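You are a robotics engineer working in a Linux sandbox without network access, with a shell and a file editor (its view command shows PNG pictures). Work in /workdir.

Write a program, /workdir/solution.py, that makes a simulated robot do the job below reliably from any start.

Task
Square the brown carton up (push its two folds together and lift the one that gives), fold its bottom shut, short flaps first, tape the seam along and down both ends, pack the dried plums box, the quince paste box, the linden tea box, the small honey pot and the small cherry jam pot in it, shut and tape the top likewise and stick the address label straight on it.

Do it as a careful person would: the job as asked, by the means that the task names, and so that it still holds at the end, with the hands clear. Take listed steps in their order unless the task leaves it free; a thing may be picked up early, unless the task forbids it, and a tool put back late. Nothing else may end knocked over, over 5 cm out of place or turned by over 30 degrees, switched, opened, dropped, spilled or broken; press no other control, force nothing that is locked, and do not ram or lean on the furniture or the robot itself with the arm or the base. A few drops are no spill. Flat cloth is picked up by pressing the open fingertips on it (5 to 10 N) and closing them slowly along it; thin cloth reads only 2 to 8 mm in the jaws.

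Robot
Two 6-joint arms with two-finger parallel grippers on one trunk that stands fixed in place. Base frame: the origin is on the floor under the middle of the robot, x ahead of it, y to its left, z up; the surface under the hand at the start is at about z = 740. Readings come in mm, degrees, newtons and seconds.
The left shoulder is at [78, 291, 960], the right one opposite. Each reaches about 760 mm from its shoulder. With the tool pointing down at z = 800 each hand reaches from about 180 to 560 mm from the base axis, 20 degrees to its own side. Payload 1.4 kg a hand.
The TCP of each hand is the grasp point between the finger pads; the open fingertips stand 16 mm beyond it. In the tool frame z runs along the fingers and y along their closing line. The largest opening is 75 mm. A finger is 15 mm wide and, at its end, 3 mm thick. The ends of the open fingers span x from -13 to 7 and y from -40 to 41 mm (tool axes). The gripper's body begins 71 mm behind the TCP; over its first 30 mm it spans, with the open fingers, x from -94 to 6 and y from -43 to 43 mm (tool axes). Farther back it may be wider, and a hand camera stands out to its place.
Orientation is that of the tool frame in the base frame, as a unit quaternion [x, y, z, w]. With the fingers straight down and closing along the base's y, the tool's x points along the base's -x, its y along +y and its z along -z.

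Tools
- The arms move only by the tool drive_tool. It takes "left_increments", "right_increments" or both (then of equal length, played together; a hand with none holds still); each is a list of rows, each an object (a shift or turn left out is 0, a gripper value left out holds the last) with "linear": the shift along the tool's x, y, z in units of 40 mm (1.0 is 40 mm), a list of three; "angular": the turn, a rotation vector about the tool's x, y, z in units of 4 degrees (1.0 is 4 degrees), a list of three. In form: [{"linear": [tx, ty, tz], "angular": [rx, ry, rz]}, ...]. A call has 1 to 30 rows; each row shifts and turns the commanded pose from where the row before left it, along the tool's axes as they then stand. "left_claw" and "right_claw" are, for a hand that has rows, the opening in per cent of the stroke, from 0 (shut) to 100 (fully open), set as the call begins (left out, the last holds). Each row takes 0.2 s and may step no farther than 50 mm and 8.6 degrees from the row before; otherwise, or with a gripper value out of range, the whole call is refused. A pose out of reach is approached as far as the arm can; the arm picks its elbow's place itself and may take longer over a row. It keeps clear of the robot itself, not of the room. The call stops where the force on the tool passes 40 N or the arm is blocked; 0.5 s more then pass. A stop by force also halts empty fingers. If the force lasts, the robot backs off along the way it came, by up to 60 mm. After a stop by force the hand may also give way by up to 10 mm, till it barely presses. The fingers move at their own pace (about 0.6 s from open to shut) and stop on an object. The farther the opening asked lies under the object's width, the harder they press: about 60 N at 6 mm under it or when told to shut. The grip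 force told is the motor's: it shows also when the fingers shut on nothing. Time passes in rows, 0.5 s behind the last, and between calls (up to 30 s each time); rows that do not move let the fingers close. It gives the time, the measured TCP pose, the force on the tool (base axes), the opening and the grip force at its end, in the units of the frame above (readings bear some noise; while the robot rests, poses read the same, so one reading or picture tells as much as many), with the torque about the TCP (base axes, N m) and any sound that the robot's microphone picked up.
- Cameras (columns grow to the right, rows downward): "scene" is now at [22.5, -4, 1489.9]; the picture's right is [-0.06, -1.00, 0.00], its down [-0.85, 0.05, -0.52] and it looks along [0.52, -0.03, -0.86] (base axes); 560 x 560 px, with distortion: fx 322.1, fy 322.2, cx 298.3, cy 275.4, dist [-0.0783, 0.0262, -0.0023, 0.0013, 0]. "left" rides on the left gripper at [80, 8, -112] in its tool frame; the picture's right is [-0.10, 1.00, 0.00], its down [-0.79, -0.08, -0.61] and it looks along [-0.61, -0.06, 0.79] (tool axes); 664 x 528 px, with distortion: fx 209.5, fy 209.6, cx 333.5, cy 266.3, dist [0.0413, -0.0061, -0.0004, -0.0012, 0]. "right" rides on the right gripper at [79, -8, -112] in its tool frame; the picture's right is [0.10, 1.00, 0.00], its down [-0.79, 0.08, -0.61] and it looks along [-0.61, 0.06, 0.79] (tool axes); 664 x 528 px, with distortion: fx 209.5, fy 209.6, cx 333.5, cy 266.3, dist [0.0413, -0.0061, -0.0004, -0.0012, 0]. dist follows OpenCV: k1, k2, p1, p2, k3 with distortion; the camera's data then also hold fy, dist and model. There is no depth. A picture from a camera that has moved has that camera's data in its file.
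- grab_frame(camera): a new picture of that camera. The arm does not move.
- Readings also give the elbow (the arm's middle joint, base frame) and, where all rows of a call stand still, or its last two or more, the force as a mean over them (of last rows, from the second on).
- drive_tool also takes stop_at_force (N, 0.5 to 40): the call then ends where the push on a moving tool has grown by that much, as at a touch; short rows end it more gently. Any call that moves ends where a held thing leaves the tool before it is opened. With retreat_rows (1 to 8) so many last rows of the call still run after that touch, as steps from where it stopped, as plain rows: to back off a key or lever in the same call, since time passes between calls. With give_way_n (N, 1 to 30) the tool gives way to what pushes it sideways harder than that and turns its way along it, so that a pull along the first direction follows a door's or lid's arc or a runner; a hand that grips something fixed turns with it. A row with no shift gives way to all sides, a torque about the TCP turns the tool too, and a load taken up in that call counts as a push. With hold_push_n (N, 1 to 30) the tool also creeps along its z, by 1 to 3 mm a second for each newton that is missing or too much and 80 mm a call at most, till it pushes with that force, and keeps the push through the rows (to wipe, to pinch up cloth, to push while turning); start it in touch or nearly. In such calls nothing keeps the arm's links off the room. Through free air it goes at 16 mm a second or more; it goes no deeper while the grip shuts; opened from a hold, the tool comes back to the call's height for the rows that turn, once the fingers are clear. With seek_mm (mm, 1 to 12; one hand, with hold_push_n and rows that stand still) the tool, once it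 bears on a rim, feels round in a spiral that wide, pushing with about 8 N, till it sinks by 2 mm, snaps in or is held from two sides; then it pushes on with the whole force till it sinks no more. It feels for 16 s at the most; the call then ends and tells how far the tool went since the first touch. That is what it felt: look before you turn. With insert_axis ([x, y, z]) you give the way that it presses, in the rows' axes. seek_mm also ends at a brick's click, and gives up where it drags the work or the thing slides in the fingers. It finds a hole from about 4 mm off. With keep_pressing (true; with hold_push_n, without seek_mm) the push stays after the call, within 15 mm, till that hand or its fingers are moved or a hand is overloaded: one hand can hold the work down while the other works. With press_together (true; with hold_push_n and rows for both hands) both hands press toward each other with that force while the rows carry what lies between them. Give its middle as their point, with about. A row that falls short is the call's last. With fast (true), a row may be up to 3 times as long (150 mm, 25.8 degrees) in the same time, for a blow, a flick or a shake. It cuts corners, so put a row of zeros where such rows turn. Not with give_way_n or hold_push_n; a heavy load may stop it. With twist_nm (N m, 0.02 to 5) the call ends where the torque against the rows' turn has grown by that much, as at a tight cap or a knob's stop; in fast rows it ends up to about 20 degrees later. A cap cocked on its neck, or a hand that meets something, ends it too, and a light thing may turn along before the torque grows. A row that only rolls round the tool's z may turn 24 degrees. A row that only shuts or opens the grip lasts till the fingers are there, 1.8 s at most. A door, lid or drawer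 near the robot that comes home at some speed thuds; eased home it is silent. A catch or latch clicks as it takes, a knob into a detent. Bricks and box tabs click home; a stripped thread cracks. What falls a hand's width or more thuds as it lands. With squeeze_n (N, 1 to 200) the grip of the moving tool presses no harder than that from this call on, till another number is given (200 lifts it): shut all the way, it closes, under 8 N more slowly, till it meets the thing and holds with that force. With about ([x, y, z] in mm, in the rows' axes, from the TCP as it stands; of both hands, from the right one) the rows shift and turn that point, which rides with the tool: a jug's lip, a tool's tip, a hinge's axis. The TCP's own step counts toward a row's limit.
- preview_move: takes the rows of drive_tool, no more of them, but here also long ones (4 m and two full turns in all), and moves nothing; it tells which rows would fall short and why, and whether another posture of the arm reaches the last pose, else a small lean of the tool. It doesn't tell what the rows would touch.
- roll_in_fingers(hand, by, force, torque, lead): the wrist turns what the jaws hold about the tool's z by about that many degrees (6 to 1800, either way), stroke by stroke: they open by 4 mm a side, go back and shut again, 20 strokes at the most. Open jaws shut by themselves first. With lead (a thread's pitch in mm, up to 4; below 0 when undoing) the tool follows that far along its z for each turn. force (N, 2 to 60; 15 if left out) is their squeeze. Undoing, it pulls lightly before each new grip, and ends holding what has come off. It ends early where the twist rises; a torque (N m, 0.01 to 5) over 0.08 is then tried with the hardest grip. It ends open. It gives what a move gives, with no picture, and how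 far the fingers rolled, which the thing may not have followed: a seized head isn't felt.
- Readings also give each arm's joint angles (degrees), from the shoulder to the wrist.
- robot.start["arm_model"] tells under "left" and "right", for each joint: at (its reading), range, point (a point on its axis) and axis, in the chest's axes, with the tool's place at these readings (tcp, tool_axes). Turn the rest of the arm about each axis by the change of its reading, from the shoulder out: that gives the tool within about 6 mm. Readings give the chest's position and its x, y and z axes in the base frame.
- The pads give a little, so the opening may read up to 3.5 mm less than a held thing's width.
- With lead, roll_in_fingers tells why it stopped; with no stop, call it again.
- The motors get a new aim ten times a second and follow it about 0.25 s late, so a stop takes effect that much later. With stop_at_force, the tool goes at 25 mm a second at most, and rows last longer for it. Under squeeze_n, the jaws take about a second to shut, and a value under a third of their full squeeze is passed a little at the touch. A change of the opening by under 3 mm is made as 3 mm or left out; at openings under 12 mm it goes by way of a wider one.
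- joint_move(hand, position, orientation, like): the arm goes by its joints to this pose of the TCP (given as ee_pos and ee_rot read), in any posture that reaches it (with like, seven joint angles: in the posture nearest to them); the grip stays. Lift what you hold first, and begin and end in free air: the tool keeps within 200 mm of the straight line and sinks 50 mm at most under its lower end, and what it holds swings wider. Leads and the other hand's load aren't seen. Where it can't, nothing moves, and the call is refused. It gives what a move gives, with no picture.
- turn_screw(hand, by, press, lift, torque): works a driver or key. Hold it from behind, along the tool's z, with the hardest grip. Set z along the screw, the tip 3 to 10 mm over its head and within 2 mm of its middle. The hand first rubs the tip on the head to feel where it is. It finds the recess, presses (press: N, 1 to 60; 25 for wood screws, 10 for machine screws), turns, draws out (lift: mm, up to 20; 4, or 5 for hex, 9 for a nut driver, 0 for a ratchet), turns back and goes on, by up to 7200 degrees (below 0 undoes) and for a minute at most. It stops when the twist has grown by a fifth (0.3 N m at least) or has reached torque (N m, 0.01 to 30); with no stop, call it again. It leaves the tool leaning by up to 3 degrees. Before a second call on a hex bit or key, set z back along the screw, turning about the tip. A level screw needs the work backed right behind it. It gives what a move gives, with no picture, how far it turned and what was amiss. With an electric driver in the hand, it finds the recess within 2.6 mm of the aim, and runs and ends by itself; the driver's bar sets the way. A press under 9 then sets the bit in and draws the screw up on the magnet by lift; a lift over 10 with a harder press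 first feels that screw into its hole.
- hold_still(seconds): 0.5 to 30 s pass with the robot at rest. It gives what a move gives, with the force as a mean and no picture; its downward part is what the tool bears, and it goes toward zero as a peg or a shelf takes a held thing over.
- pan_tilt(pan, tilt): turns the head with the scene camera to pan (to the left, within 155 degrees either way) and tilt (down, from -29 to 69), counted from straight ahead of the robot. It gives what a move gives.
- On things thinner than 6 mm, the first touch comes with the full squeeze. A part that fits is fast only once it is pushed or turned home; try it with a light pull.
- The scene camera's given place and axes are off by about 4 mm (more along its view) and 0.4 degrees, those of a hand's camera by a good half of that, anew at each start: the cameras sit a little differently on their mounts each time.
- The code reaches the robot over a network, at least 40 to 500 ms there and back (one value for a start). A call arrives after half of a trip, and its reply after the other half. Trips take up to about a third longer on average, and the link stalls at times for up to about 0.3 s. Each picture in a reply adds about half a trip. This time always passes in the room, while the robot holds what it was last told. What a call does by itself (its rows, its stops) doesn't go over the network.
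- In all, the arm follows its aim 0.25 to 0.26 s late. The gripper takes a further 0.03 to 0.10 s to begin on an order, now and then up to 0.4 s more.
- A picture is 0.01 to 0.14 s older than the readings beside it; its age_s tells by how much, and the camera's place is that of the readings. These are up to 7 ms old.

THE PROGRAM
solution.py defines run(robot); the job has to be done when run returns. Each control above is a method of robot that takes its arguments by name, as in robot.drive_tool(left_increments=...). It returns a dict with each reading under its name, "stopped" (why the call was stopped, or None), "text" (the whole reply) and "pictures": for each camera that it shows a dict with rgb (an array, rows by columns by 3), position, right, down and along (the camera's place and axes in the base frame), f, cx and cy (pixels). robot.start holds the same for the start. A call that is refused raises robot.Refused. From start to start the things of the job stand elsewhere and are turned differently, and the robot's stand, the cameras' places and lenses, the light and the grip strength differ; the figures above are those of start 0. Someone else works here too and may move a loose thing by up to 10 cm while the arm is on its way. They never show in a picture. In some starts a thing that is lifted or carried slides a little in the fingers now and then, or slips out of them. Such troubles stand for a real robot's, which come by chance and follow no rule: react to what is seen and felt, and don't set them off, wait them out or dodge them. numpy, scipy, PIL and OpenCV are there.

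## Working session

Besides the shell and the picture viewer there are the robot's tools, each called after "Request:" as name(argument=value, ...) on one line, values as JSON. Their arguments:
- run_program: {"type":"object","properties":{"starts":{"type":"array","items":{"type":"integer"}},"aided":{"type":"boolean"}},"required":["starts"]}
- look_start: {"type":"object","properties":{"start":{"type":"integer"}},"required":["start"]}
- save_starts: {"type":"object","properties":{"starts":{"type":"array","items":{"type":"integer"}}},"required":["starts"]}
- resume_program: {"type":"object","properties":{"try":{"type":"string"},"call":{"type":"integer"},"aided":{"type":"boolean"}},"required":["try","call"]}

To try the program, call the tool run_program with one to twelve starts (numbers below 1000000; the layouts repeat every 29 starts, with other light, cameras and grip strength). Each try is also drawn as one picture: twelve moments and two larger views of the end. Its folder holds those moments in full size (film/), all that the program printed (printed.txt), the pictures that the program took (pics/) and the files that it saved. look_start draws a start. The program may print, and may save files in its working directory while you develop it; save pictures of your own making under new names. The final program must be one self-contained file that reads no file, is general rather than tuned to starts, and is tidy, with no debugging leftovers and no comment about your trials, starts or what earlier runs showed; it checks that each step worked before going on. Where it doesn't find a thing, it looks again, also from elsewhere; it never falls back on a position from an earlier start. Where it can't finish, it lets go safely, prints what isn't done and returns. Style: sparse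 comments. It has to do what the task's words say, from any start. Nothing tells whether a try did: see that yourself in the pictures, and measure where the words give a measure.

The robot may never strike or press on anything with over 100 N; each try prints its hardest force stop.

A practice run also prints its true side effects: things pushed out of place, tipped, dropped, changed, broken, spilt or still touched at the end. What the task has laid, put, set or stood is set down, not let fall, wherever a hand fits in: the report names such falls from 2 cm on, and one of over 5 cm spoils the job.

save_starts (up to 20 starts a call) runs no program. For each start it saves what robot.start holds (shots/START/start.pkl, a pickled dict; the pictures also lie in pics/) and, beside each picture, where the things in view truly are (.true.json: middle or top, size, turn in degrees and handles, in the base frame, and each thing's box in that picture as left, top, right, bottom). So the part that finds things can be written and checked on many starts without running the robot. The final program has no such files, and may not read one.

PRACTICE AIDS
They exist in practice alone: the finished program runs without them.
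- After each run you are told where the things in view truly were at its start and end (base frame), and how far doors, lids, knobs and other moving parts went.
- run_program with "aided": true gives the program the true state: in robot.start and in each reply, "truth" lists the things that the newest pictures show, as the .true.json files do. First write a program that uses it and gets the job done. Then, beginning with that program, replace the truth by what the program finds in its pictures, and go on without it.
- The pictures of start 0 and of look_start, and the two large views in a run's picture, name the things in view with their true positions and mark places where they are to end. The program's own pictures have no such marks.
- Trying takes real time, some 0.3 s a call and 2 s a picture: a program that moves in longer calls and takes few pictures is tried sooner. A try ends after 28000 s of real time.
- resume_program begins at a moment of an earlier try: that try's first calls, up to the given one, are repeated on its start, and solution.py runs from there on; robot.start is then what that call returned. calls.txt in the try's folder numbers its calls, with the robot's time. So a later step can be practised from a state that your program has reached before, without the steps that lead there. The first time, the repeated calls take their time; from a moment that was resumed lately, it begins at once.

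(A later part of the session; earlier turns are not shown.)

```bash
cd /workdir; mkdir -p dev; cat > dev/summ.py <<'E'
import json,pickle
for s in range(29):
    th={}
    for c in ['scene','left','right']:
        for t in json.load(open(f'shots/{s}/pics/000_{c}.true.json'))['things']:
            th[t['name']]=t
    st=pickle.load(open(f'shots/{s}/start.pkl','rb'))
    print('---',s,st['left_ee_pos'],st['right_ee_pos'],st['head pan, tilt'],st['chest position'])
    for n,t in sorted(th.items()):
        if 'flap' in n: continue
        if 'wall' in n: print('   ',n,t['centre'],t['pivot'],t['axis'],t['now']);continue
        print('   ',n,t.get('centre',t.get('top')),t.get('size'),t.get('yaw'),t.get('foot_top_z'))
E
python3 dev/summ.py
```

```text
--- 0 [286.4, 172.9, 1019.5] [261.0, -75.8, 981.3] [-3.4, 58.8] [-0.1, -0.0, 959.8]
    address label [550.0, 240.0, 815.0] [76.0, 114.0, 0.0] -90.0 [814.0, 816.0]
    brown carton back wall [440.0, -125.0, 751.0] [440.0, -235.0, 749.0] [-1.0, 0.0, 0.0] 178.0
    brown carton inside [395.0, 25.0, 818.0] [208.0, 138.0] -90.0 None
    brown carton left wall [440.0, 60.0, 748.0] [440.0, -15.0, 749.0] [-1.0, 0.0, 0.0] 2.0
    dried plums box [410.0, 225.0, 758.0] [85.0, 52.0, 36.0] -85.0 [740.0, 776.0]
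    label feeder [576.0, 240.0, 777.0] [120.0, 118.0, 75.0] -90.0 [740.0, 815.0]
    linden tea box [520.0, 415.0, 760.0] [75.0, 50.0, 40.0] 4.0 [740.0, 780.0]
    quince paste box [409.0, 451.0, 754.0] [75.0, 48.0, 28.0] -122.0 [740.0, 768.0]
    small cherry jam pot [503.0, -535.0, 761.0] [52.0, 52.0, 43.0] -78.0 [740.0, 783.0]
    small honey pot [363.0, -496.0, 761.0] [52.0, 52.0, 43.0] 132.0 [740.0, 783.0]
--- 1 [277.0, 570.1, 954.0] [266.0, -55.6, 954.0] [-3.6, 51.1] [0.1, -0.1, 959.9]
    address label [611.0, 343.0, 815.0] [76.0, 114.0, 0.0] -90.0 [814.0, 816.0]
    brown carton [524.0, 113.0, 742.0] [220.0, 101.0, 4.0] -123.0 [740.0, 743.0]
    brown carton back wall [442.0, -13.0, 751.0] [382.0, -105.0, 749.0] [-0.84, 0.54, 0.0] 178.0
    brown carton inside [486.0, 137.0, 818.0] [208.0, 138.0] -123.0 None
    brown carton right wall [423.0, -42.0, 744.0] [464.0, 21.0, 743.0] [-0.84, 0.54, 0.0] 2.0
    dried plums box [486.0, 342.0, 758.0] [85.0, 52.0, 36.0] 99.0 [740.0, 776.0]
    linden tea box [537.0, 465.0, 760.0] [75.0, 50.0, 40.0] 151.0 [740.0, 780.0]
    quince paste box [699.0, 216.0, 754.0] [75.0, 48.0, 28.0] -153.0 [740.0, 768.0]
    red tape gun [512.0, -224.0, 769.0] [307.0, 125.0, 58.0] -5.0 [740.0, 798.0]
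    small cherry jam pot [723.0, -375.0, 761.0] [52.0, 52.0, 43.0] 95.0 [740.0, 783.0]
    small honey pot [392.0, -477.0, 761.0] [52.0, 52.0, 43.0] -121.0 [740.0, 783.0]
--- 2 [283.9, 567.7, 955.5] [267.7, -44.5, 953.7] [-2.5, 56.8] [0.0, -0.0, 959.9]
    address label [555.0, 275.0, 815.0] [76.0, 114.0, 0.0] -73.0 [814.0, 816.0]
    brown carton [433.0, 69.0, 742.0] [220.0, 101.0, 4.0] -90.0 [740.0, 743.0]
    brown carton back wall [434.0, -81.0, 751.0] [435.0, -191.0, 749.0] [-1.0, -0.01, 0.0] 178.0
    brown carton inside [389.0, 69.0, 818.0] [208.0, 138.0] -90.0 None
    brown carton left wall [433.0, 104.0, 748.0] [433.0, 29.0, 749.0] [-1.0, -0.01, 0.0] 2.0
    dried plums box [402.0, 268.0, 758.0] [85.0, 52.0, 36.0] -91.0 [740.0, 776.0]
    linden tea box [484.0, 496.0, 760.0] [75.0, 50.0, 40.0] 130.0 [740.0, 780.0]
    quince paste box [707.0, 418.0, 754.0] [75.0, 48.0, 28.0] 114.0 [740.0, 768.0]
    small cherry jam pot [565.0, -423.0, 761.0] [52.0, 52.0, 43.0] -109.0 [740.0, 783.0]
    small honey pot [420.0, -479.0, 761.0] [52.0, 52.0, 43.0] -72.0 [740.0, 783.0]
--- 3 [281.6, 566.7, 955.6] [287.2, -425.5, 951.9] [-2.7, 62.4] [0.1, -0.1, 960.0]
    address label [464.0, 301.0, 815.0] [76.0, 114.0, 0.0] -65.0 [814.0, 816.0]
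    brown carton [440.0, 54.0, 742.0] [220.0, 101.0, 4.0] -112.0 [740.0, 743.0]
    brown carton back wall [384.0, -86.0, 751.0] [344.0, -188.0, 749.0] [-0.93, 0.37, 0.0] 178.0
    brown carton inside [399.0, 70.0, 818.0] [208.0, 138.0] -112.0 None
    brown carton right wall [371.0, -118.0, 744.0] [399.0, -48.0, 743.0] [-0.93, 0.37, 0.0] 2.0
    dried plums box [316.0, 279.0, 758.0] [85.0, 52.0, 36.0] 106.0 [740.0, 776.0]
    label feeder [488.0, 312.0, 777.0] [120.0, 118.0, 75.0] -65.0 [740.0, 815.0]
    linden tea box [401.0, 542.0, 760.0] [75.0, 50.0, 40.0] 60.0 [740.0, 780.0]
    quince paste box [619.0, 395.0, 754.0] [75.0, 48.0, 28.0] -72.0 [740.0, 768.0]
    red tape gun [444.0, -322.0, 769.0] [307.0, 125.0, 58.0] -1.0 [740.0, 798.0]
    small cherry jam pot [338.0, -526.0, 761.0] [52.0, 52.0, 43.0] 69.0 [740.0, 783.0]
    small honey pot [635.0, -436.0, 761.0] [52.0, 52.0, 43.0] -166.0 [740.0, 783.0]
--- 4 [329.0, 219.5, 976.1] [264.1, -57.5, 954.2] [3.3, 62.4] [0.2, -0.0, 960.0]
    address label [428.0, 308.0, 815.0] [76.0, 114.0, 0.0] -87.0 [814.0, 816.0]
    brown carton [359.0, 86.0, 742.0] [220.0, 101.0, 4.0] -60.0 [740.0, 743.0]
    brown carton back wall [433.0, -44.0, 751.0] [488.0, -140.0, 749.0] [-0.87, -0.5, 0.0] 178.0
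    brown carton inside [320.0, 64.0, 818.0] [208.0, 138.0] -60.0 None
    brown carton left wall [341.0, 117.0, 748.0] [379.0, 51.0, 749.0] [-0.87, -0.5, 0.0] 2.0
    dried plums box [343.0, 301.0, 758.0] [85.0, 52.0, 36.0] -89.0 [740.0, 776.0]
    label feeder [454.0, 309.0, 777.0] [120.0, 118.0, 75.0] -87.0 [740.0, 815.0]
    linden tea box [479.0, 465.0, 760.0] [75.0, 50.0, 40.0] -162.0 [740.0, 780.0]
    quince paste box [321.0, 521.0, 754.0] [75.0, 48.0, 28.0] 31.0 [740.0, 768.0]
    small cherry jam pot [556.0, -445.0, 761.0] [52.0, 52.0, 43.0] 42.0 [740.0, 783.0]
    small honey pot [449.0, -499.0, 761.0] [52.0, 52.0, 43.0] -13.0 [740.0, 783.0]
--- 5 [274.1, 573.6, 955.8] [288.0, -417.4, 949.9] [4.7, 44.9] [0.1, 0.0, 960.0]
    address label [587.0, 280.0, 815.0] [76.0, 114.0, 0.0] -95.0 [814.0, 816.0]
    brown carton [498.0, 47.0, 742.0] [220.0, 101.0, 4.0] -92.0 [740.0, 743.0]
    brown carton back wall [494.0, -102.0, 751.0] [491.0, -212.0, 749.0] [-1.0, 0.03, 0.0] 178.0
    brown carton inside [453.0, 49.0, 818.0] [208.0, 138.0] -92.0 None
    dried plums box [448.0, 500.0, 758.0] [85.0, 52.0, 36.0] -7.0 [740.0, 776.0]
    linden tea box [710.0, 478.0, 760.0] [75.0, 50.0, 40.0] 44.0 [740.0, 780.0]
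    quince paste box [471.0, 289.0, 754.0] [75.0, 48.0, 28.0] 47.0 [740.0, 768.0]
    red tape gun [614.0, -301.0, 769.0] [307.0, 125.0, 58.0] -2.0 [740.0, 798.0]
    small cherry jam pot [714.0, -96.0, 761.0] [52.0, 52.0, 43.0] -95.0 [740.0, 783.0]
    small honey pot [500.0, -443.0, 761.0] [52.0, 52.0, 43.0] 52.0 [740.0, 783.0]
--- 6 [260.2, 469.6, 1019.6] [329.5, -515.6, 956.0] [-8.1, 56.3] [0.1, 0.1, 959.9]
    address label [524.0, 295.0, 815.0] [76.0, 114.0, 0.0] -102.0 [814.0, 816.0]
    brown carton [463.0, 11.0, 742.0] [220.0, 101.0, 4.0] -97.0 [740.0, 743.0]
    brown carton back wall [444.0, -138.0, 751.0] [430.0, -247.0, 749.0] [-0.99, 0.13, 0.0] 178.0
    brown carton inside [419.0, 16.0, 818.0] [208.0, 138.0] -97.0 None
    brown carton right wall [440.0, -173.0, 744.0] [449.0, -98.0, 743.0] [-0.99, 0.13, 0.0] 2.0
    dried plums box [415.0, 216.0, 758.0] [85.0, 52.0, 36.0] 133.0 [740.0, 776.0]
    label feeder [550.0, 290.0, 777.0] [120.0, 118.0, 75.0] -102.0 [740.0, 815.0]
    linden tea box [691.0, 184.0, 760.0] [75.0, 50.0, 40.0] 124.0 [740.0, 780.0]
    quince paste box [590.0, 430.0, 754.0] [75.0, 48.0, 28.0] 40.0 [740.0, 768.0]
    red tape gun [520.0, -357.0, 769.0] [307.0, 125.0, 58.0] 13.0 [740.0, 798.0]
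    small cherry jam pot [490.0, -545.0, 761.0] [52.0, 52.0, 43.0] 7.0 [740.0, 783.0]
    small honey pot [400.0, -522.0, 761.0] [52.0, 52.0, 43.0] 72.0 [740.0, 783.0]
--- 7 [292.5, 162.3, 985.3] [288.1, -424.1, 951.0] [-2.4, 63.1] [-0.1, 0.0, 960.2]
    address label [504.0, 270.0, 815.0] [76.0, 114.0, 0.0] -93.0 [814.0, 816.0]
    brown carton back wall [334.0, -81.0, 751.0] [322.0, -190.0, 749.0] [-0.99, 0.11, 0.0] 178.0
    brown carton inside [307.0, 73.0, 818.0] [208.0, 138.0] -97.0 None
    brown carton left wall [355.0, 103.0, 748.0] [347.0, 29.0, 749.0] [-0.99, 0.11, 0.0] 2.0
    dried plums box [375.0, 251.0, 758.0] [85.0, 52.0, 36.0] 65.0 [740.0, 776.0]
    label feeder [530.0, 268.0, 777.0] [120.0, 118.0, 75.0] -93.0 [740.0, 815.0]
    linden tea box [383.0, 431.0, 760.0] [75.0, 50.0, 40.0] -27.0 [740.0, 780.0]
    quince paste box [270.0, 281.0, 754.0] [75.0, 48.0, 28.0] 139.0 [740.0, 768.0]
    red tape gun [439.0, -263.0, 769.0] [307.0, 125.0, 58.0] 0.0 [740.0, 798.0]
    small cherry jam pot [499.0, -382.0, 761.0] [52.0, 52.0, 43.0] 121.0 [740.0, 783.0]
    small honey pot [368.0, -474.0, 761.0] [52.0, 52.0, 43.0] 165.0 [740.0, 783.0]
--- 8 [217.7, 511.4, 1005.9] [269.8, -26.1, 954.1] [4.1, 43.4] [0.2, -0.1, 959.9]
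    address label [614.0, 339.0, 815.0] [76.0, 114.0, 0.0] -82.0 [814.0, 816.0]
    brown carton back wall [479.0, -25.0, 751.0] [429.0, -123.0, 749.0] [-0.89, 0.45, 0.0] 178.0
    brown carton inside [506.0, 129.0, 818.0] [208.0, 138.0] -117.0 None
    brown carton left wall [562.0, 140.0, 748.0] [528.0, 73.0, 749.0] [-0.89, 0.45, 0.0] 2.0
    dried plums box [476.0, 333.0, 758.0] [85.0, 52.0, 36.0] 145.0 [740.0, 776.0]
    linden tea box [659.0, 579.0, 760.0] [75.0, 50.0, 40.0] 60.0 [740.0, 780.0]
    quince paste box [468.0, 520.0, 754.0] [75.0, 48.0, 28.0] -143.0 [740.0, 768.0]
    small cherry jam pot [607.0, -409.0, 761.0] [52.0, 52.0, 43.0] 112.0 [740.0, 783.0]
    small honey pot [516.0, -415.0, 761.0] [52.0, 52.0, 43.0] -100.0 [740.0, 783.0]
--- 9 [239.8, 488.9, 1016.3] [279.6, -433.3, 984.4] [0.9, 63.7] [0.3, -0.1, 960.0]
    address label [537.0, 247.0, 815.0] [76.0, 114.0, 0.0] -76.0 [814.0, 816.0]
    brown carton [434.0, 42.0, 742.0] [220.0, 101.0, 4.0] -89.0 [740.0, 743.0]
    brown carton back wall [437.0, -108.0, 751.0] [439.0, -218.0, 749.0] [-1.0, -0.02, 0.0] 178.0
    brown carton inside [389.0, 41.0, 818.0] [208.0, 138.0] -89.0 None
    brown carton right wall [438.0, -143.0, 744.0] [436.0, -68.0, 743.0] [-1.0, -0.02, 0.0] 2.0
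    dried plums box [336.0, 253.0, 758.0] [85.0, 52.0, 36.0] -143.0 [740.0, 776.0]
    linden tea box [638.0, 394.0, 760.0] [75.0, 50.0, 40.0] -62.0 [740.0, 780.0]
    quince paste box [405.0, 446.0, 754.0] [75.0, 48.0, 28.0] 116.0 [740.0, 768.0]
    red tape gun [482.0, -301.0, 769.0] [307.0, 125.0, 58.0] 4.0 [740.0, 798.0]
    small cherry jam pot [409.0, -434.0, 761.0] [52.0, 52.0, 43.0] 140.0 [740.0, 783.0]
    small honey pot [524.0, -448.0, 761.0] [52.0, 52.0, 43.0] -157.0 [740.0, 783.0]
--- 10 [271.7, 446.7, 979.2] [252.3, -480.9, 985.3] [-6.2, 60.8] [-0.1, 0.2, 959.9]
    address label [432.0, 249.0, 815.0] [76.0, 114.0, 0.0] -59.0 [814.0, 816.0]
    brown carton [435.0, -42.0, 742.0] [220.0, 101.0, 4.0] -72.0 [740.0, 743.0]
    brown carton back wall [482.0, -184.0, 751.0] [517.0, -289.0, 749.0] [-0.95, -0.32, 0.0] 178.0
    brown carton inside [392.0, -56.0, 818.0] [208.0, 138.0] -72.0 None
    dried plums box [318.0, 258.0, 758.0] [85.0, 52.0, 36.0] 110.0 [740.0, 776.0]
    label feeder [454.0, 263.0, 777.0] [120.0, 118.0, 75.0] -59.0 [740.0, 815.0]
    linden tea box [596.0, 84.0, 760.0] [75.0, 50.0, 40.0] -118.0 [740.0, 780.0]
    quince paste box [392.0, 409.0, 754.0] [75.0, 48.0, 28.0] 172.0 [740.0, 768.0]
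    red tape gun [427.0, -371.0, 769.0] [307.0, 125.0, 58.0] -5.0 [740.0, 798.0]
    small cherry jam pot [587.0, -544.0, 761.0] [52.0, 52.0, 43.0] 79.0 [740.0, 783.0]
    small honey pot [398.0, -514.0, 761.0] [52.0, 52.0, 43.0] 162.0 [740.0, 783.0]
--- 11 [316.9, 531.0, 954.5] [333.1, -514.1, 954.8] [-2.3, 49.8] [0.0, 0.1, 960.1]
    address label [526.0, 226.0, 815.0] [76.0, 114.0, 0.0] -83.0 [814.0, 816.0]
    brown carton inside [409.0, -43.0, 818.0] [208.0, 138.0] 5.0 None
    dried plums box [468.0, 407.0, 758.0] [85.0, 52.0, 36.0] 172.0 [740.0, 776.0]
    label feeder [552.0, 230.0, 777.0] [120.0, 118.0, 75.0] -83.0 [740.0, 815.0]
    linden tea box [331.0, 278.0, 760.0] [75.0, 50.0, 40.0] -173.0 [740.0, 780.0]
    quince paste box [368.0, 446.0, 754.0] [75.0, 48.0, 28.0] -112.0 [740.0, 768.0]
    red tape gun [467.0, -266.0, 769.0] [307.0, 125.0, 58.0] 13.0 [740.0, 798.0]
    small cherry jam pot [598.0, -526.0, 761.0] [52.0, 52.0, 43.0] -42.0 [740.0, 783.0]
    small honey pot [305.0, -484.0, 761.0] [52.0, 52.0, 43.0] -55.0 [740.0, 783.0]
--- 12 [286.9, 170.6, 1017.3] [278.1, -442.4, 951.9] [-2.3, 66.8] [0.1, 0.0, 960.0]
    address label [550.0, 240.0, 815.0] [76.0, 114.0, 0.0] -90.0 [814.0, 816.0]
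    brown carton [440.0, 25.0, 742.0] [220.0, 101.0, 4.0] -90.0 [740.0, 743.0]
    brown carton inside [395.0, 25.0, 818.0] [208.0, 138.0] -90.0 None
    brown carton left wall [440.0, 60.0, 748.0] [440.0, -15.0, 749.0] [-1.0, 0.0, 0.0] 2.0
    dried plums box [327.0, 244.0, 758.0] [85.0, 52.0, 36.0] 77.0 [740.0, 776.0]
    label feeder [576.0, 240.0, 777.0] [120.0, 118.0, 75.0] -90.0 [740.0, 815.0]
    linden tea box [530.0, 435.0, 760.0] [75.0, 50.0, 40.0] -176.0 [740.0, 780.0]
    quince paste box [357.0, 420.0, 754.0] [75.0, 48.0, 28.0] -6.0 [740.0, 768.0]
    red tape gun [456.0, -341.0, 769.0] [307.0, 125.0, 58.0] 2.0 [740.0, 798.0]
    small cherry jam pot [563.0, -473.0, 761.0] [52.0, 52.0, 43.0] 130.0 [740.0, 783.0]
    small honey pot [483.0, -488.0, 761.0] [52.0, 52.0, 43.0] 83.0 [740.0, 783.0]
--- 13 [260.7, 584.6, 954.7] [294.5, -405.4, 951.1] [-0.8, 59.1] [0.0, -0.1, 960.0]
    address label [427.0, 347.0, 815.0] [76.0, 114.0, 0.0] -117.0 [814.0, 816.0]
    brown carton [315.0, 115.0, 742.0] [220.0, 101.0, 4.0] -6.0 [740.0, 743.0]
    brown carton inside [310.0, 71.0, 818.0] [208.0, 138.0] -6.0 None
    dried plums box [590.0, 415.0, 758.0] [85.0, 52.0, 36.0] 67.0 [740.0, 776.0]
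    label feeder [450.0, 336.0, 777.0] [120.0, 118.0, 75.0] -117.0 [740.0, 815.0]
    linden tea box [307.0, 414.0, 760.0] [75.0, 50.0, 40.0] 170.0 [740.0, 780.0]
    quince paste box [294.0, 310.0, 754.0] [75.0, 48.0, 28.0] -41.0 [740.0, 768.0]
    red tape gun [354.0, -221.0, 769.0] [307.0, 125.0, 58.0] 6.0 [740.0, 798.0]
    small cherry jam pot [349.0, -470.0, 761.0] [52.0, 52.0, 43.0] -148.0 [740.0, 783.0]
    small honey pot [464.0, -412.0, 761.0] [52.0, 52.0, 43.0] -76.0 [740.0, 783.0]
--- 14 [244.1, 485.3, 1021.0] [313.4, -105.5, 953.7] [-2.7, 58.1] [0.1, -0.1, 960.0]
    address label [611.0, 290.0, 815.0] [76.0, 114.0, 0.0] -86.0 [814.0, 816.0]
    brown carton [466.0, 81.0, 742.0] [220.0, 101.0, 4.0] -87.0 [740.0, 743.0]
    brown carton back wall [473.0, -69.0, 751.0] [478.0, -179.0, 749.0] [-1.0, -0.05, 0.0] 178.0
    brown carton inside [422.0, 79.0, 818.0] [208.0, 138.0] -87.0 None
    brown carton left wall [464.0, 116.0, 748.0] [468.0, 41.0, 749.0] [-1.0, -0.05, 0.0] 2.0
    dried plums box [504.0, 277.0, 758.0] [85.0, 52.0, 36.0] 36.0 [740.0, 776.0]
    linden tea box [657.0, 101.0, 760.0] [75.0, 50.0, 40.0] -60.0 [740.0, 780.0]
    quince paste box [523.0, 457.0, 754.0] [75.0, 48.0, 28.0] 22.0 [740.0, 768.0]
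    red tape gun [491.0, -248.0, 769.0] [307.0, 125.0, 58.0] 2.0 [740.0, 798.0]
    small cherry jam pot [647.0, -485.0, 761.0] [52.0, 52.0, 43.0] 167.0 [740.0, 783.0]
    small honey pot [433.0, -446.0, 761.0] [52.0, 52.0, 43.0] 65.0 [740.0, 783.0]
--- 15 [212.4, 514.3, 995.5] [266.5, -60.6, 953.5] [-1.7, 49.0] [-0.1, 0.1, 959.8]
    address label [614.0, 323.0, 815.0] [76.0, 114.0, 0.0] -78.0 [814.0, 816.0]
    brown carton back wall [507.0, 9.0, 751.0] [532.0, -98.0, 749.0] [-0.97, -0.22, 0.0] 178.0
    brown carton inside [430.0, 146.0, 818.0] [208.0, 138.0] -77.0 None
    brown carton left wall [466.0, 190.0, 748.0] [483.0, 117.0, 749.0] [-0.97, -0.22, 0.0] 2.0
    dried plums box [389.0, 380.0, 758.0] [85.0, 52.0, 36.0] -169.0 [740.0, 776.0]
    linden tea box [629.0, 479.0, 760.0] [75.0, 50.0, 40.0] -46.0 [740.0, 780.0]
    quince paste box [501.0, 403.0, 754.0] [75.0, 48.0, 28.0] -19.0 [740.0, 768.0]
    red tape gun [484.0, -238.0, 769.0] [307.0, 125.0, 58.0] 0.0 [740.0, 798.0]
    small cherry jam pot [535.0, -361.0, 761.0] [52.0, 52.0, 43.0] 109.0 [740.0, 783.0]
    small honey pot [547.0, -460.0, 761.0] [52.0, 52.0, 43.0] 87.0 [740.0, 783.0]
--- 16 [238.4, 489.0, 991.5] [269.5, -46.6, 978.7] [3.5, 63.1] [-0.2, 0.0, 960.0]
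    address label [673.0, 290.0, 815.0] [76.0, 114.0, 0.0] -109.0 [814.0, 816.0]
    brown carton [498.0, 72.0, 742.0] [220.0, 101.0, 4.0] -78.0 [740.0, 743.0]
    brown carton back wall [530.0, -75.0, 751.0] [554.0, -182.0, 749.0] [-0.98, -0.21, 0.0] 178.0
    brown carton inside [455.0, 62.0, 818.0] [208.0, 138.0] -78.0 None
    brown carton left wall [491.0, 106.0, 748.0] [507.0, 33.0, 749.0] [-0.98, -0.21, 0.0] 2.0
    dried plums box [553.0, 241.0, 758.0] [85.0, 52.0, 36.0] 5.0 [740.0, 776.0]
    linden tea box [673.0, 446.0, 760.0] [75.0, 50.0, 40.0] 89.0 [740.0, 780.0]
    quince paste box [471.0, 438.0, 754.0] [75.0, 48.0, 28.0] 37.0 [740.0, 768.0]
    small cherry jam pot [726.0, -435.0, 761.0] [52.0, 52.0, 43.0] 123.0 [740.0, 783.0]
    small honey pot [508.0, -472.0, 761.0] [52.0, 52.0, 43.0] 42.0 [740.0, 783.0]
--- 17 [340.0, 196.9, 977.5] [273.2, -445.8, 951.1] [-4.7, 65.1] [0.1, 0.2, 960.0]
    address label [539.0, 254.0, 815.0] [76.0, 114.0, 0.0] -99.0 [814.0, 816.0]
    brown carton [359.0, 65.0, 742.0] [220.0, 101.0, 4.0] -75.0 [740.0, 743.0]
    brown carton back wall [398.0, -80.0, 751.0] [427.0, -186.0, 749.0] [-0.97, -0.26, 0.0] 178.0
    brown carton inside [316.0, 53.0, 818.0] [208.0, 138.0] -75.0 None
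    brown carton left wall [350.0, 99.0, 748.0] [370.0, 27.0, 749.0] [-0.97, -0.26, 0.0] 2.0
    dried plums box [602.0, 45.0, 758.0] [85.0, 52.0, 36.0] -69.0 [740.0, 776.0]
    label feeder [565.0, 250.0, 777.0] [120.0, 118.0, 75.0] -99.0 [740.0, 815.0]
    linden tea box [486.0, 449.0, 760.0] [75.0, 50.0, 40.0] 15.0 [740.0, 780.0]
    quince paste box [385.0, 268.0, 754.0] [75.0, 48.0, 28.0] 144.0 [740.0, 768.0]
    red tape gun [451.0, -272.0, 769.0] [307.0, 125.0, 58.0] 15.0 [740.0, 798.0]
    small cherry jam pot [351.0, -517.0, 761.0] [52.0, 52.0, 43.0] -179.0 [740.0, 783.0]
    small honey pot [451.0, -452.0, 761.0] [52.0, 52.0, 43.0] 109.0 [740.0, 783.0]
--- 18 [378.6, 219.6, 953.4] [354.7, -478.9, 952.7] [-1.7, 50.0] [0.1, 0.1, 960.1]
    address label [492.0, 284.0, 815.0] [76.0, 114.0, 0.0] -52.0 [814.0, 816.0]
    brown carton [430.0, 60.0, 742.0] [220.0, 101.0, 4.0] -80.0 [740.0, 743.0]
    brown carton back wall [456.0, -87.0, 751.0] [476.0, -195.0, 749.0] [-0.98, -0.18, 0.0] 178.0
    brown carton inside [386.0, 53.0, 818.0] [208.0, 138.0] -80.0 None
    brown carton left wall [423.0, 95.0, 748.0] [437.0, 21.0, 749.0] [-0.98, -0.18, 0.0] 2.0
    dried plums box [628.0, 38.0, 758.0] [85.0, 52.0, 36.0] -55.0 [740.0, 776.0]
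    label feeder [512.0, 300.0, 777.0] [120.0, 118.0, 75.0] -52.0 [740.0, 815.0]
    linden tea box [344.0, 299.0, 760.0] [75.0, 50.0, 40.0] -22.0 [740.0, 780.0]
    quince paste box [426.0, 465.0, 754.0] [75.0, 48.0, 28.0] -122.0 [740.0, 768.0]
    red tape gun [455.0, -268.0, 769.0] [307.0, 125.0, 58.0] -3.0 [740.0, 798.0]
    small cherry jam pot [670.0, -117.0, 761.0] [52.0, 52.0, 43.0] -149.0 [740.0, 783.0]
    small honey pot [377.0, -461.0, 761.0] [52.0, 52.0, 43.0] -104.0 [740.0, 783.0]
--- 19 [311.9, 536.1, 955.5] [336.7, -509.4, 955.7] [-7.1, 67.2] [-0.1, -0.2, 960.1]
    address label [573.0, 237.0, 815.0] [76.0, 114.0, 0.0] -59.0 [814.0, 816.0]
    brown carton [454.0, 14.0, 742.0] [220.0, 101.0, 4.0] -103.0 [740.0, 743.0]
    brown carton back wall [422.0, -132.0, 751.0] [398.0, -240.0, 749.0] [-0.98, 0.22, 0.0] 178.0
    brown carton inside [411.0, 24.0, 818.0] [208.0, 138.0] -103.0 None
    brown carton right wall [414.0, -167.0, 744.0] [430.0, -93.0, 743.0] [-0.98, 0.22, 0.0] 2.0
    dried plums box [419.0, 219.0, 758.0] [85.0, 52.0, 36.0] -165.0 [740.0, 776.0]
    label feeder [595.0, 251.0, 777.0] [120.0, 118.0, 75.0] -59.0 [740.0, 815.0]
    linden tea box [579.0, 419.0, 760.0] [75.0, 50.0, 40.0] 75.0 [740.0, 780.0]
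    quince paste box [356.0, 320.0, 754.0] [75.0, 48.0, 28.0] 167.0 [740.0, 768.0]
    red tape gun [495.0, -351.0, 769.0] [307.0, 125.0, 58.0] 0.0 [740.0, 798.0]
    small cherry jam pot [539.0, -537.0, 761.0] [52.0, 52.0, 43.0] -174.0 [740.0, 783.0]
    small honey pot [421.0, -495.0, 761.0] [52.0, 52.0, 43.0] -119.0 [740.0, 783.0]
--- 20 [345.4, 192.3, 953.6] [277.0, -443.6, 951.0] [0.3, 50.5] [-0.0, 0.1, 960.2]
    address label [550.0, 290.0, 815.0] [76.0, 114.0, 0.0] -90.0 [814.0, 816.0]
    brown carton back wall [413.0, -48.0, 751.0] [305.0, -68.0, 749.0] [-0.19, 0.98, 0.0] 178.0
    brown carton inside [552.0, 24.0, 818.0] [208.0, 138.0] -169.0 None
    brown carton left wall [595.0, -13.0, 748.0] [521.0, -27.0, 749.0] [-0.19, 0.98, 0.0] 2.0
    brown carton right wall [378.0, -54.0, 744.0] [452.0, -40.0, 743.0] [-0.19, 0.98, 0.0] 2.0
    dried plums box [330.0, 182.0, 758.0] [85.0, 52.0, 36.0] -84.0 [740.0, 776.0]
    label feeder [576.0, 290.0, 777.0] [120.0, 118.0, 75.0] -90.0 [740.0, 815.0]
    linden tea box [468.0, 495.0, 760.0] [75.0, 50.0, 40.0] -5.0 [740.0, 780.0]
    quince paste box [322.0, 408.0, 754.0] [75.0, 48.0, 28.0] 123.0 [740.0, 768.0]
    red tape gun [455.0, -291.0, 769.0] [307.0, 125.0, 58.0] 2.0 [740.0, 798.0]
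    small cherry jam pot [548.0, -443.0, 761.0] [52.0, 52.0, 43.0] 47.0 [740.0, 783.0]
    small honey pot [321.0, -427.0, 761.0] [52.0, 52.0, 43.0] -59.0 [740.0, 783.0]
--- 21 [257.7, 586.7, 957.4] [295.9, -403.3, 950.0] [6.5, 57.9] [-0.1, 0.0, 959.9]
    address label [500.0, 323.0, 815.0] [76.0, 114.0, 0.0] -89.0 [814.0, 816.0]
    brown carton [402.0, 90.0, 742.0] [220.0, 101.0, 4.0] -58.0 [740.0, 743.0]
    brown carton inside [364.0, 66.0, 818.0] [208.0, 138.0] -58.0 None
    dried plums box [392.0, 307.0, 758.0] [85.0, 52.0, 36.0] 111.0 [740.0, 776.0]
    label feeder [526.0, 323.0, 777.0] [120.0, 118.0, 75.0] -89.0 [740.0, 815.0]
    linden tea box [386.0, 567.0, 760.0] [75.0, 50.0, 40.0] 12.0 [740.0, 780.0]
    quince paste box [647.0, 463.0, 754.0] [75.0, 48.0, 28.0] -134.0 [740.0, 768.0]
    red tape gun [469.0, -224.0, 769.0] [307.0, 125.0, 58.0] -6.0 [740.0, 798.0]
    small cherry jam pot [447.0, -396.0, 761.0] [52.0, 52.0, 43.0] -163.0 [740.0, 783.0]
    small honey pot [322.0, -353.0, 761.0] [52.0, 52.0, 43.0] -58.0 [740.0, 783.0]
--- 22 [217.3, 511.9, 979.2] [268.6, -19.7, 954.4] [5.3, 60.9] [-0.0, -0.0, 959.9]
    address label [499.0, 321.0, 815.0] [76.0, 114.0, 0.0] -79.0 [814.0, 816.0]
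    brown carton [424.0, 102.0, 742.0] [220.0, 101.0, 4.0] -79.0 [740.0, 743.0]
    brown carton back wall [452.0, -45.0, 751.0] [473.0, -153.0, 749.0] [-0.98, -0.19, 0.0] 178.0
    brown carton inside [380.0, 94.0, 818.0] [208.0, 138.0] -79.0 None
    brown carton left wall [417.0, 137.0, 748.0] [432.0, 63.0, 749.0] [-0.98, -0.19, 0.0] 2.0
    dried plums box [616.0, 484.0, 758.0] [85.0, 52.0, 36.0] 60.0 [740.0, 776.0]
    linden tea box [338.0, 283.0, 760.0] [75.0, 50.0, 40.0] 22.0 [740.0, 780.0]
    quince paste box [346.0, 516.0, 754.0] [75.0, 48.0, 28.0] -166.0 [740.0, 768.0]
    red tape gun [430.0, -245.0, 769.0] [307.0, 125.0, 58.0] 0.0 [740.0, 798.0]
    small cherry jam pot [484.0, -415.0, 761.0] [52.0, 52.0, 43.0] -17.0 [740.0, 783.0]
    small honey pot [594.0, -412.0, 761.0] [52.0, 52.0, 43.0] -9.0 [740.0, 783.0]
--- 23 [300.1, 551.0, 957.1] [279.4, -440.8, 1000.1] [-7.8, 50.1] [-0.0, 0.2, 960.1]
    address label [546.0, 217.0, 815.0] [76.0, 114.0, 0.0] -76.0 [814.0, 816.0]
    brown carton [460.0, 13.0, 742.0] [220.0, 101.0, 4.0] -84.0 [740.0, 743.0]
    brown carton back wall [476.0, -136.0, 751.0] [487.0, -246.0, 749.0] [-0.99, -0.1, 0.0] 178.0
    brown carton inside [416.0, 8.0, 818.0] [208.0, 138.0] -84.0 None
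    dried plums box [345.0, 222.0, 758.0] [85.0, 52.0, 36.0] -66.0 [740.0, 776.0]
    linden tea box [681.0, 377.0, 760.0] [75.0, 50.0, 40.0] -51.0 [740.0, 780.0]
    quince paste box [352.0, 384.0, 754.0] [75.0, 48.0, 28.0] -79.0 [740.0, 768.0]
    red tape gun [438.0, -329.0, 769.0] [307.0, 125.0, 58.0] 1.0 [740.0, 798.0]
    small cherry jam pot [637.0, -111.0, 761.0] [52.0, 52.0, 43.0] -27.0 [740.0, 783.0]
    small honey pot [398.0, -563.0, 761.0] [52.0, 52.0, 43.0] -77.0 [740.0, 783.0]
--- 24 [295.4, 265.8, 1026.5] [267.9, -29.1, 954.4] [-0.5, 56.0] [0.0, 0.1, 959.9]
    address label [661.0, 363.0, 815.0] [76.0, 114.0, 0.0] -105.0 [814.0, 816.0]
    brown carton back wall [436.0, -33.0, 751.0] [405.0, -138.0, 749.0] [-0.96, 0.28, 0.0] 178.0
    brown carton inside [435.0, 124.0, 818.0] [208.0, 138.0] -106.0 None
    brown carton left wall [488.0, 145.0, 748.0] [467.0, 73.0, 749.0] [-0.96, 0.28, 0.0] 2.0
    dried plums box [403.0, 308.0, 758.0] [85.0, 52.0, 36.0] 21.0 [740.0, 776.0]
    linden tea box [544.0, 433.0, 760.0] [75.0, 50.0, 40.0] -66.0 [740.0, 780.0]
    quince paste box [406.0, 393.0, 754.0] [75.0, 48.0, 28.0] 169.0 [740.0, 768.0]
    red tape gun [533.0, -229.0, 769.0] [307.0, 125.0, 58.0] 8.0 [740.0, 798.0]
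    small cherry jam pot [581.0, -386.0, 761.0] [52.0, 52.0, 43.0] 5.0 [740.0, 783.0]
    small honey pot [565.0, -479.0, 761.0] [52.0, 52.0, 43.0] 1.0 [740.0, 783.0]
--- 25 [252.1, 475.5, 999.5] [273.2, -449.4, 950.7] [-2.8, 58.9] [0.2, 0.1, 960.0]
    address label [554.0, 299.0, 815.0] [76.0, 114.0, 0.0] -92.0 [814.0, 816.0]
    brown carton [340.0, 53.0, 742.0] [220.0, 101.0, 4.0] -68.0 [740.0, 743.0]
    brown carton back wall [395.0, -87.0, 751.0] [436.0, -189.0, 749.0] [-0.93, -0.37, 0.0] 178.0
    brown carton inside [298.0, 36.0, 818.0] [208.0, 138.0] -68.0 None
    brown carton right wall [408.0, -119.0, 744.0] [380.0, -49.0, 743.0] [-0.93, -0.37, 0.0] 2.0
    dried plums box [586.0, 13.0, 758.0] [85.0, 52.0, 36.0] 73.0 [740.0, 776.0]
    label feeder [580.0, 298.0, 777.0] [120.0, 118.0, 75.0] -92.0 [740.0, 815.0]
    linden tea box [407.0, 266.0, 760.0] [75.0, 50.0, 40.0] 138.0 [740.0, 780.0]
    quince paste box [332.0, 406.0, 754.0] [75.0, 48.0, 28.0] 154.0 [740.0, 768.0]
    red tape gun [424.0, -285.0, 769.0] [307.0, 125.0, 58.0] -2.0 [740.0, 798.0]
    small cherry jam pot [428.0, -501.0, 761.0] [52.0, 52.0, 43.0] 86.0 [740.0, 783.0]
    small honey pot [283.0, -414.0, 761.0] [52.0, 52.0, 43.0] -177.0 [740.0, 783.0]
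--- 26 [209.2, 514.2, 979.7] [297.4, -398.5, 950.4] [6.2, 62.8] [0.0, 0.0, 959.9]
    address label [584.0, 372.0, 815.0] [76.0, 114.0, 0.0] -72.0 [814.0, 816.0]
    brown carton [478.0, 82.0, 742.0] [220.0, 101.0, 4.0] -118.0 [740.0, 743.0]
    brown carton back wall [407.0, -50.0, 751.0] [356.0, -147.0, 749.0] [-0.88, 0.47, 0.0] 178.0
    brown carton inside [439.0, 103.0, 818.0] [208.0, 138.0] -118.0 None
    brown carton right wall [391.0, -81.0, 744.0] [426.0, -15.0, 743.0] [-0.88, 0.47, 0.0] 2.0
    dried plums box [327.0, 310.0, 758.0] [85.0, 52.0, 36.0] -40.0 [740.0, 776.0]
    linden tea box [441.0, 300.0, 760.0] [75.0, 50.0, 40.0] 151.0 [740.0, 780.0]
    quince paste box [367.0, 570.0, 754.0] [75.0, 48.0, 28.0] 109.0 [740.0, 768.0]
    red tape gun [500.0, -253.0, 769.0] [307.0, 125.0, 58.0] -16.0 [740.0, 798.0]
    small cherry jam pot [458.0, -464.0, 761.0] [52.0, 52.0, 43.0] 44.0 [740.0, 783.0]
    small honey pot [633.0, -50.0, 761.0] [52.0, 52.0, 43.0] 64.0 [740.0, 783.0]
--- 27 [312.4, 535.2, 954.2] [335.2, -511.9, 954.9] [-0.7, 58.9] [0.1, -0.1, 960.0]
    address label [526.0, 260.0, 815.0] [76.0, 114.0, 0.0] -122.0 [814.0, 816.0]
    brown carton [435.0, -19.0, 742.0] [220.0, 101.0, 4.0] -87.0 [740.0, 743.0]
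    brown carton back wall [443.0, -169.0, 751.0] [448.0, -279.0, 749.0] [-1.0, -0.05, 0.0] 178.0
    brown carton inside [390.0, -22.0, 818.0] [208.0, 138.0] -87.0 None
    brown carton right wall [444.0, -204.0, 744.0] [440.0, -129.0, 743.0] [-1.0, -0.05, 0.0] 2.0
    dried plums box [367.0, 317.0, 758.0] [85.0, 52.0, 36.0] 90.0 [740.0, 776.0]
    label feeder [548.0, 246.0, 777.0] [120.0, 118.0, 75.0] -122.0 [740.0, 815.0]
    linden tea box [406.0, 500.0, 760.0] [75.0, 50.0, 40.0] -19.0 [740.0, 780.0]
    quince paste box [365.0, 209.0, 754.0] [75.0, 48.0, 28.0] 147.0 [740.0, 768.0]
    red tape gun [433.0, -343.0, 769.0] [307.0, 125.0, 58.0] 3.0 [740.0, 798.0]
    small cherry jam pot [706.0, -431.0, 761.0] [52.0, 52.0, 43.0] -139.0 [740.0, 783.0]
    small honey pot [338.0, -480.0, 761.0] [52.0, 52.0, 43.0] -115.0 [740.0, 783.0]
--- 28 [246.0, 488.5, 996.8] [278.2, -440.5, 951.4] [-4.6, 62.1] [0.2, 0.1, 960.1]
    address label [537.0, 275.0, 815.0] [76.0, 114.0, 0.0] -85.0 [814.0, 816.0]
    brown carton [402.0, 63.0, 742.0] [220.0, 101.0, 4.0] -59.0 [740.0, 743.0]
    brown carton inside [363.0, 40.0, 818.0] [208.0, 138.0] -59.0 None
    dried plums box [410.0, 269.0, 758.0] [85.0, 52.0, 36.0] 41.0 [740.0, 776.0]
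    label feeder [563.0, 277.0, 777.0] [120.0, 118.0, 75.0] -85.0 [740.0, 815.0]
    linden tea box [469.0, 417.0, 760.0] [75.0, 50.0, 40.0] -125.0 [740.0, 780.0]
    quince paste box [296.0, 293.0, 754.0] [75.0, 48.0, 28.0] 124.0 [740.0, 768.0]
    red tape gun [412.0, -305.0, 769.0] [307.0, 125.0, 58.0] -6.0 [740.0, 798.0]
    small cherry jam pot [573.0, -508.0, 761.0] [52.0, 52.0, 43.0] 69.0 [740.0, 783.0]
    small honey pot [368.0, -485.0, 761.0] [52.0, 52.0, 43.0] -91.0 [740.0, 783.0]
```

```bash
cd /workdir; python3 -c "
from PIL import Image
W=Image.new('RGB',(560*3,400*3))
for i,s in enumerate(range(9)):
    im=Image.open(f'shots/{s}/pics/000_scene.png').crop((0,40,560,440))
    W.paste(im,((i%3)*560,(i//3)*400))
W.save('dev/m.png')
im=Image.open('shots/0/pics/000_scene.png').crop((200,90,400,230)).resize((1400,980),Image.LANCZOS);im.save('dev/sheet.png')
"
```

```text
(no output)
```

View /workdir/dev/m.png

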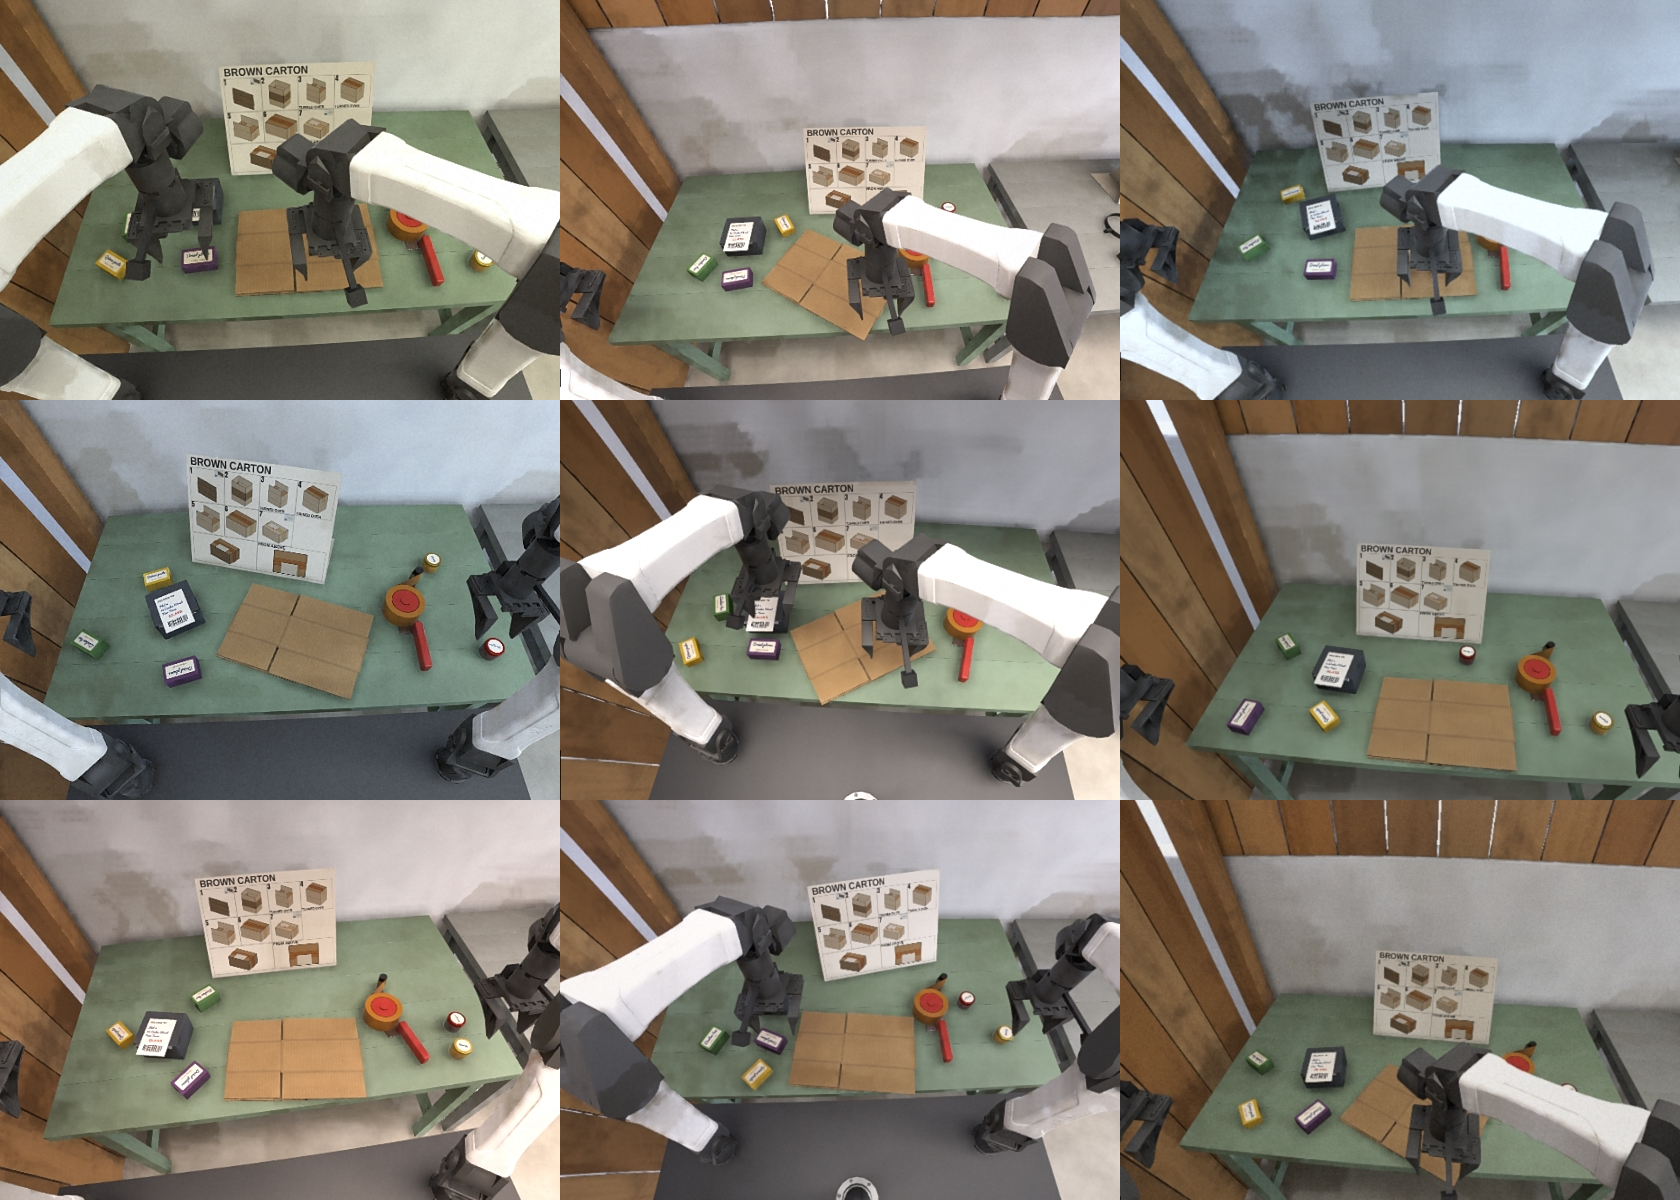

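View /workdir/dev/sheet.png

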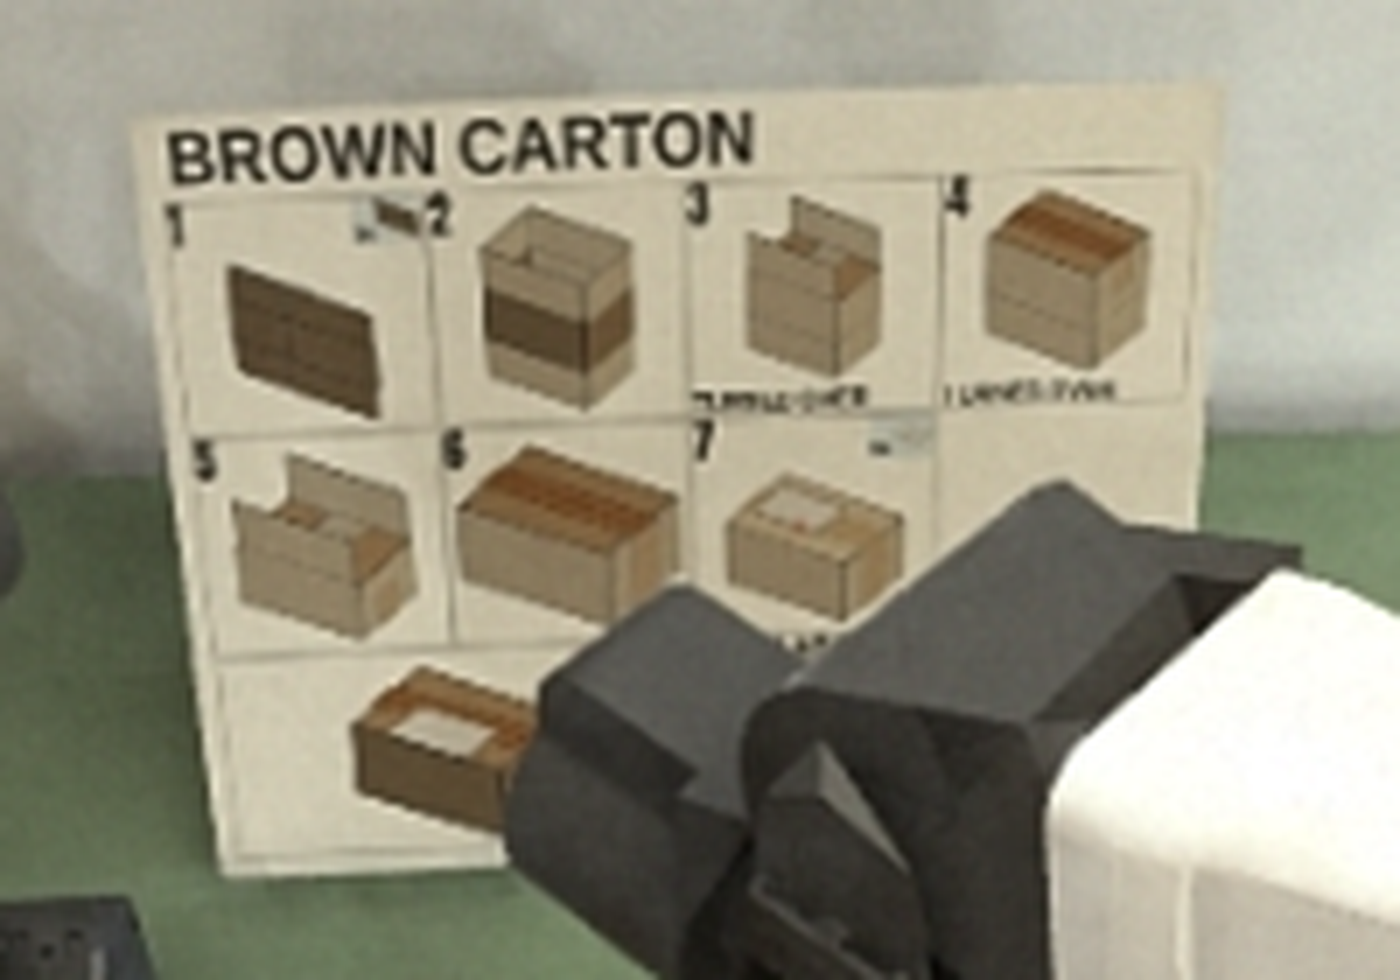

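Request:
look_start(start=12)

```text
time: 0.0
left_ee_pos: [286.9, 170.6, 1017.3]
left_ee_rot: [0.003, 1.0, -0.004, -0.002]
left_ft_force: [0.5, 0.4, 1.1]
left_moment: [0.0, -0.01, -0.05]
left_gripper_width: 75.1
left_finger_force: 0.1
left_joint angles: [25.3, 6.7, 0.0, 89.1, 84.2, 89.4, 25.0]
left_elbow: [106.0, 277.9, 1222.3]
right_ee_pos: [278.1, -442.4, 951.9]
right_ee_rot: [0.005, 1.0, 0.002, -0.005]
right_ft_force: [0.3, 0.4, -1.2]
right_moment: [0.03, -0.01, 0.02]
right_gripper_width: 75.1
right_finger_force: 0.3
right_joint angles: [-28.5, 6.7, 0.0, 104.1, 69.9, 90.1, -27.9]
right_elbow: [105.1, -324.1, 1221.9]
chest position: [0.1, 0.0, 960.0]
chest axes: [[1.0, 0.0, 0.0], [0.0, 1.0, 0.0], [0.0, 0.0, 1.0]]
head pan, tilt: [-2.3, 66.8]
pictures: runs/003_start12/pics/000_scene.png, runs/003_start12/pics/000_right.png, runs/003_start12/pics/000_left.png
```

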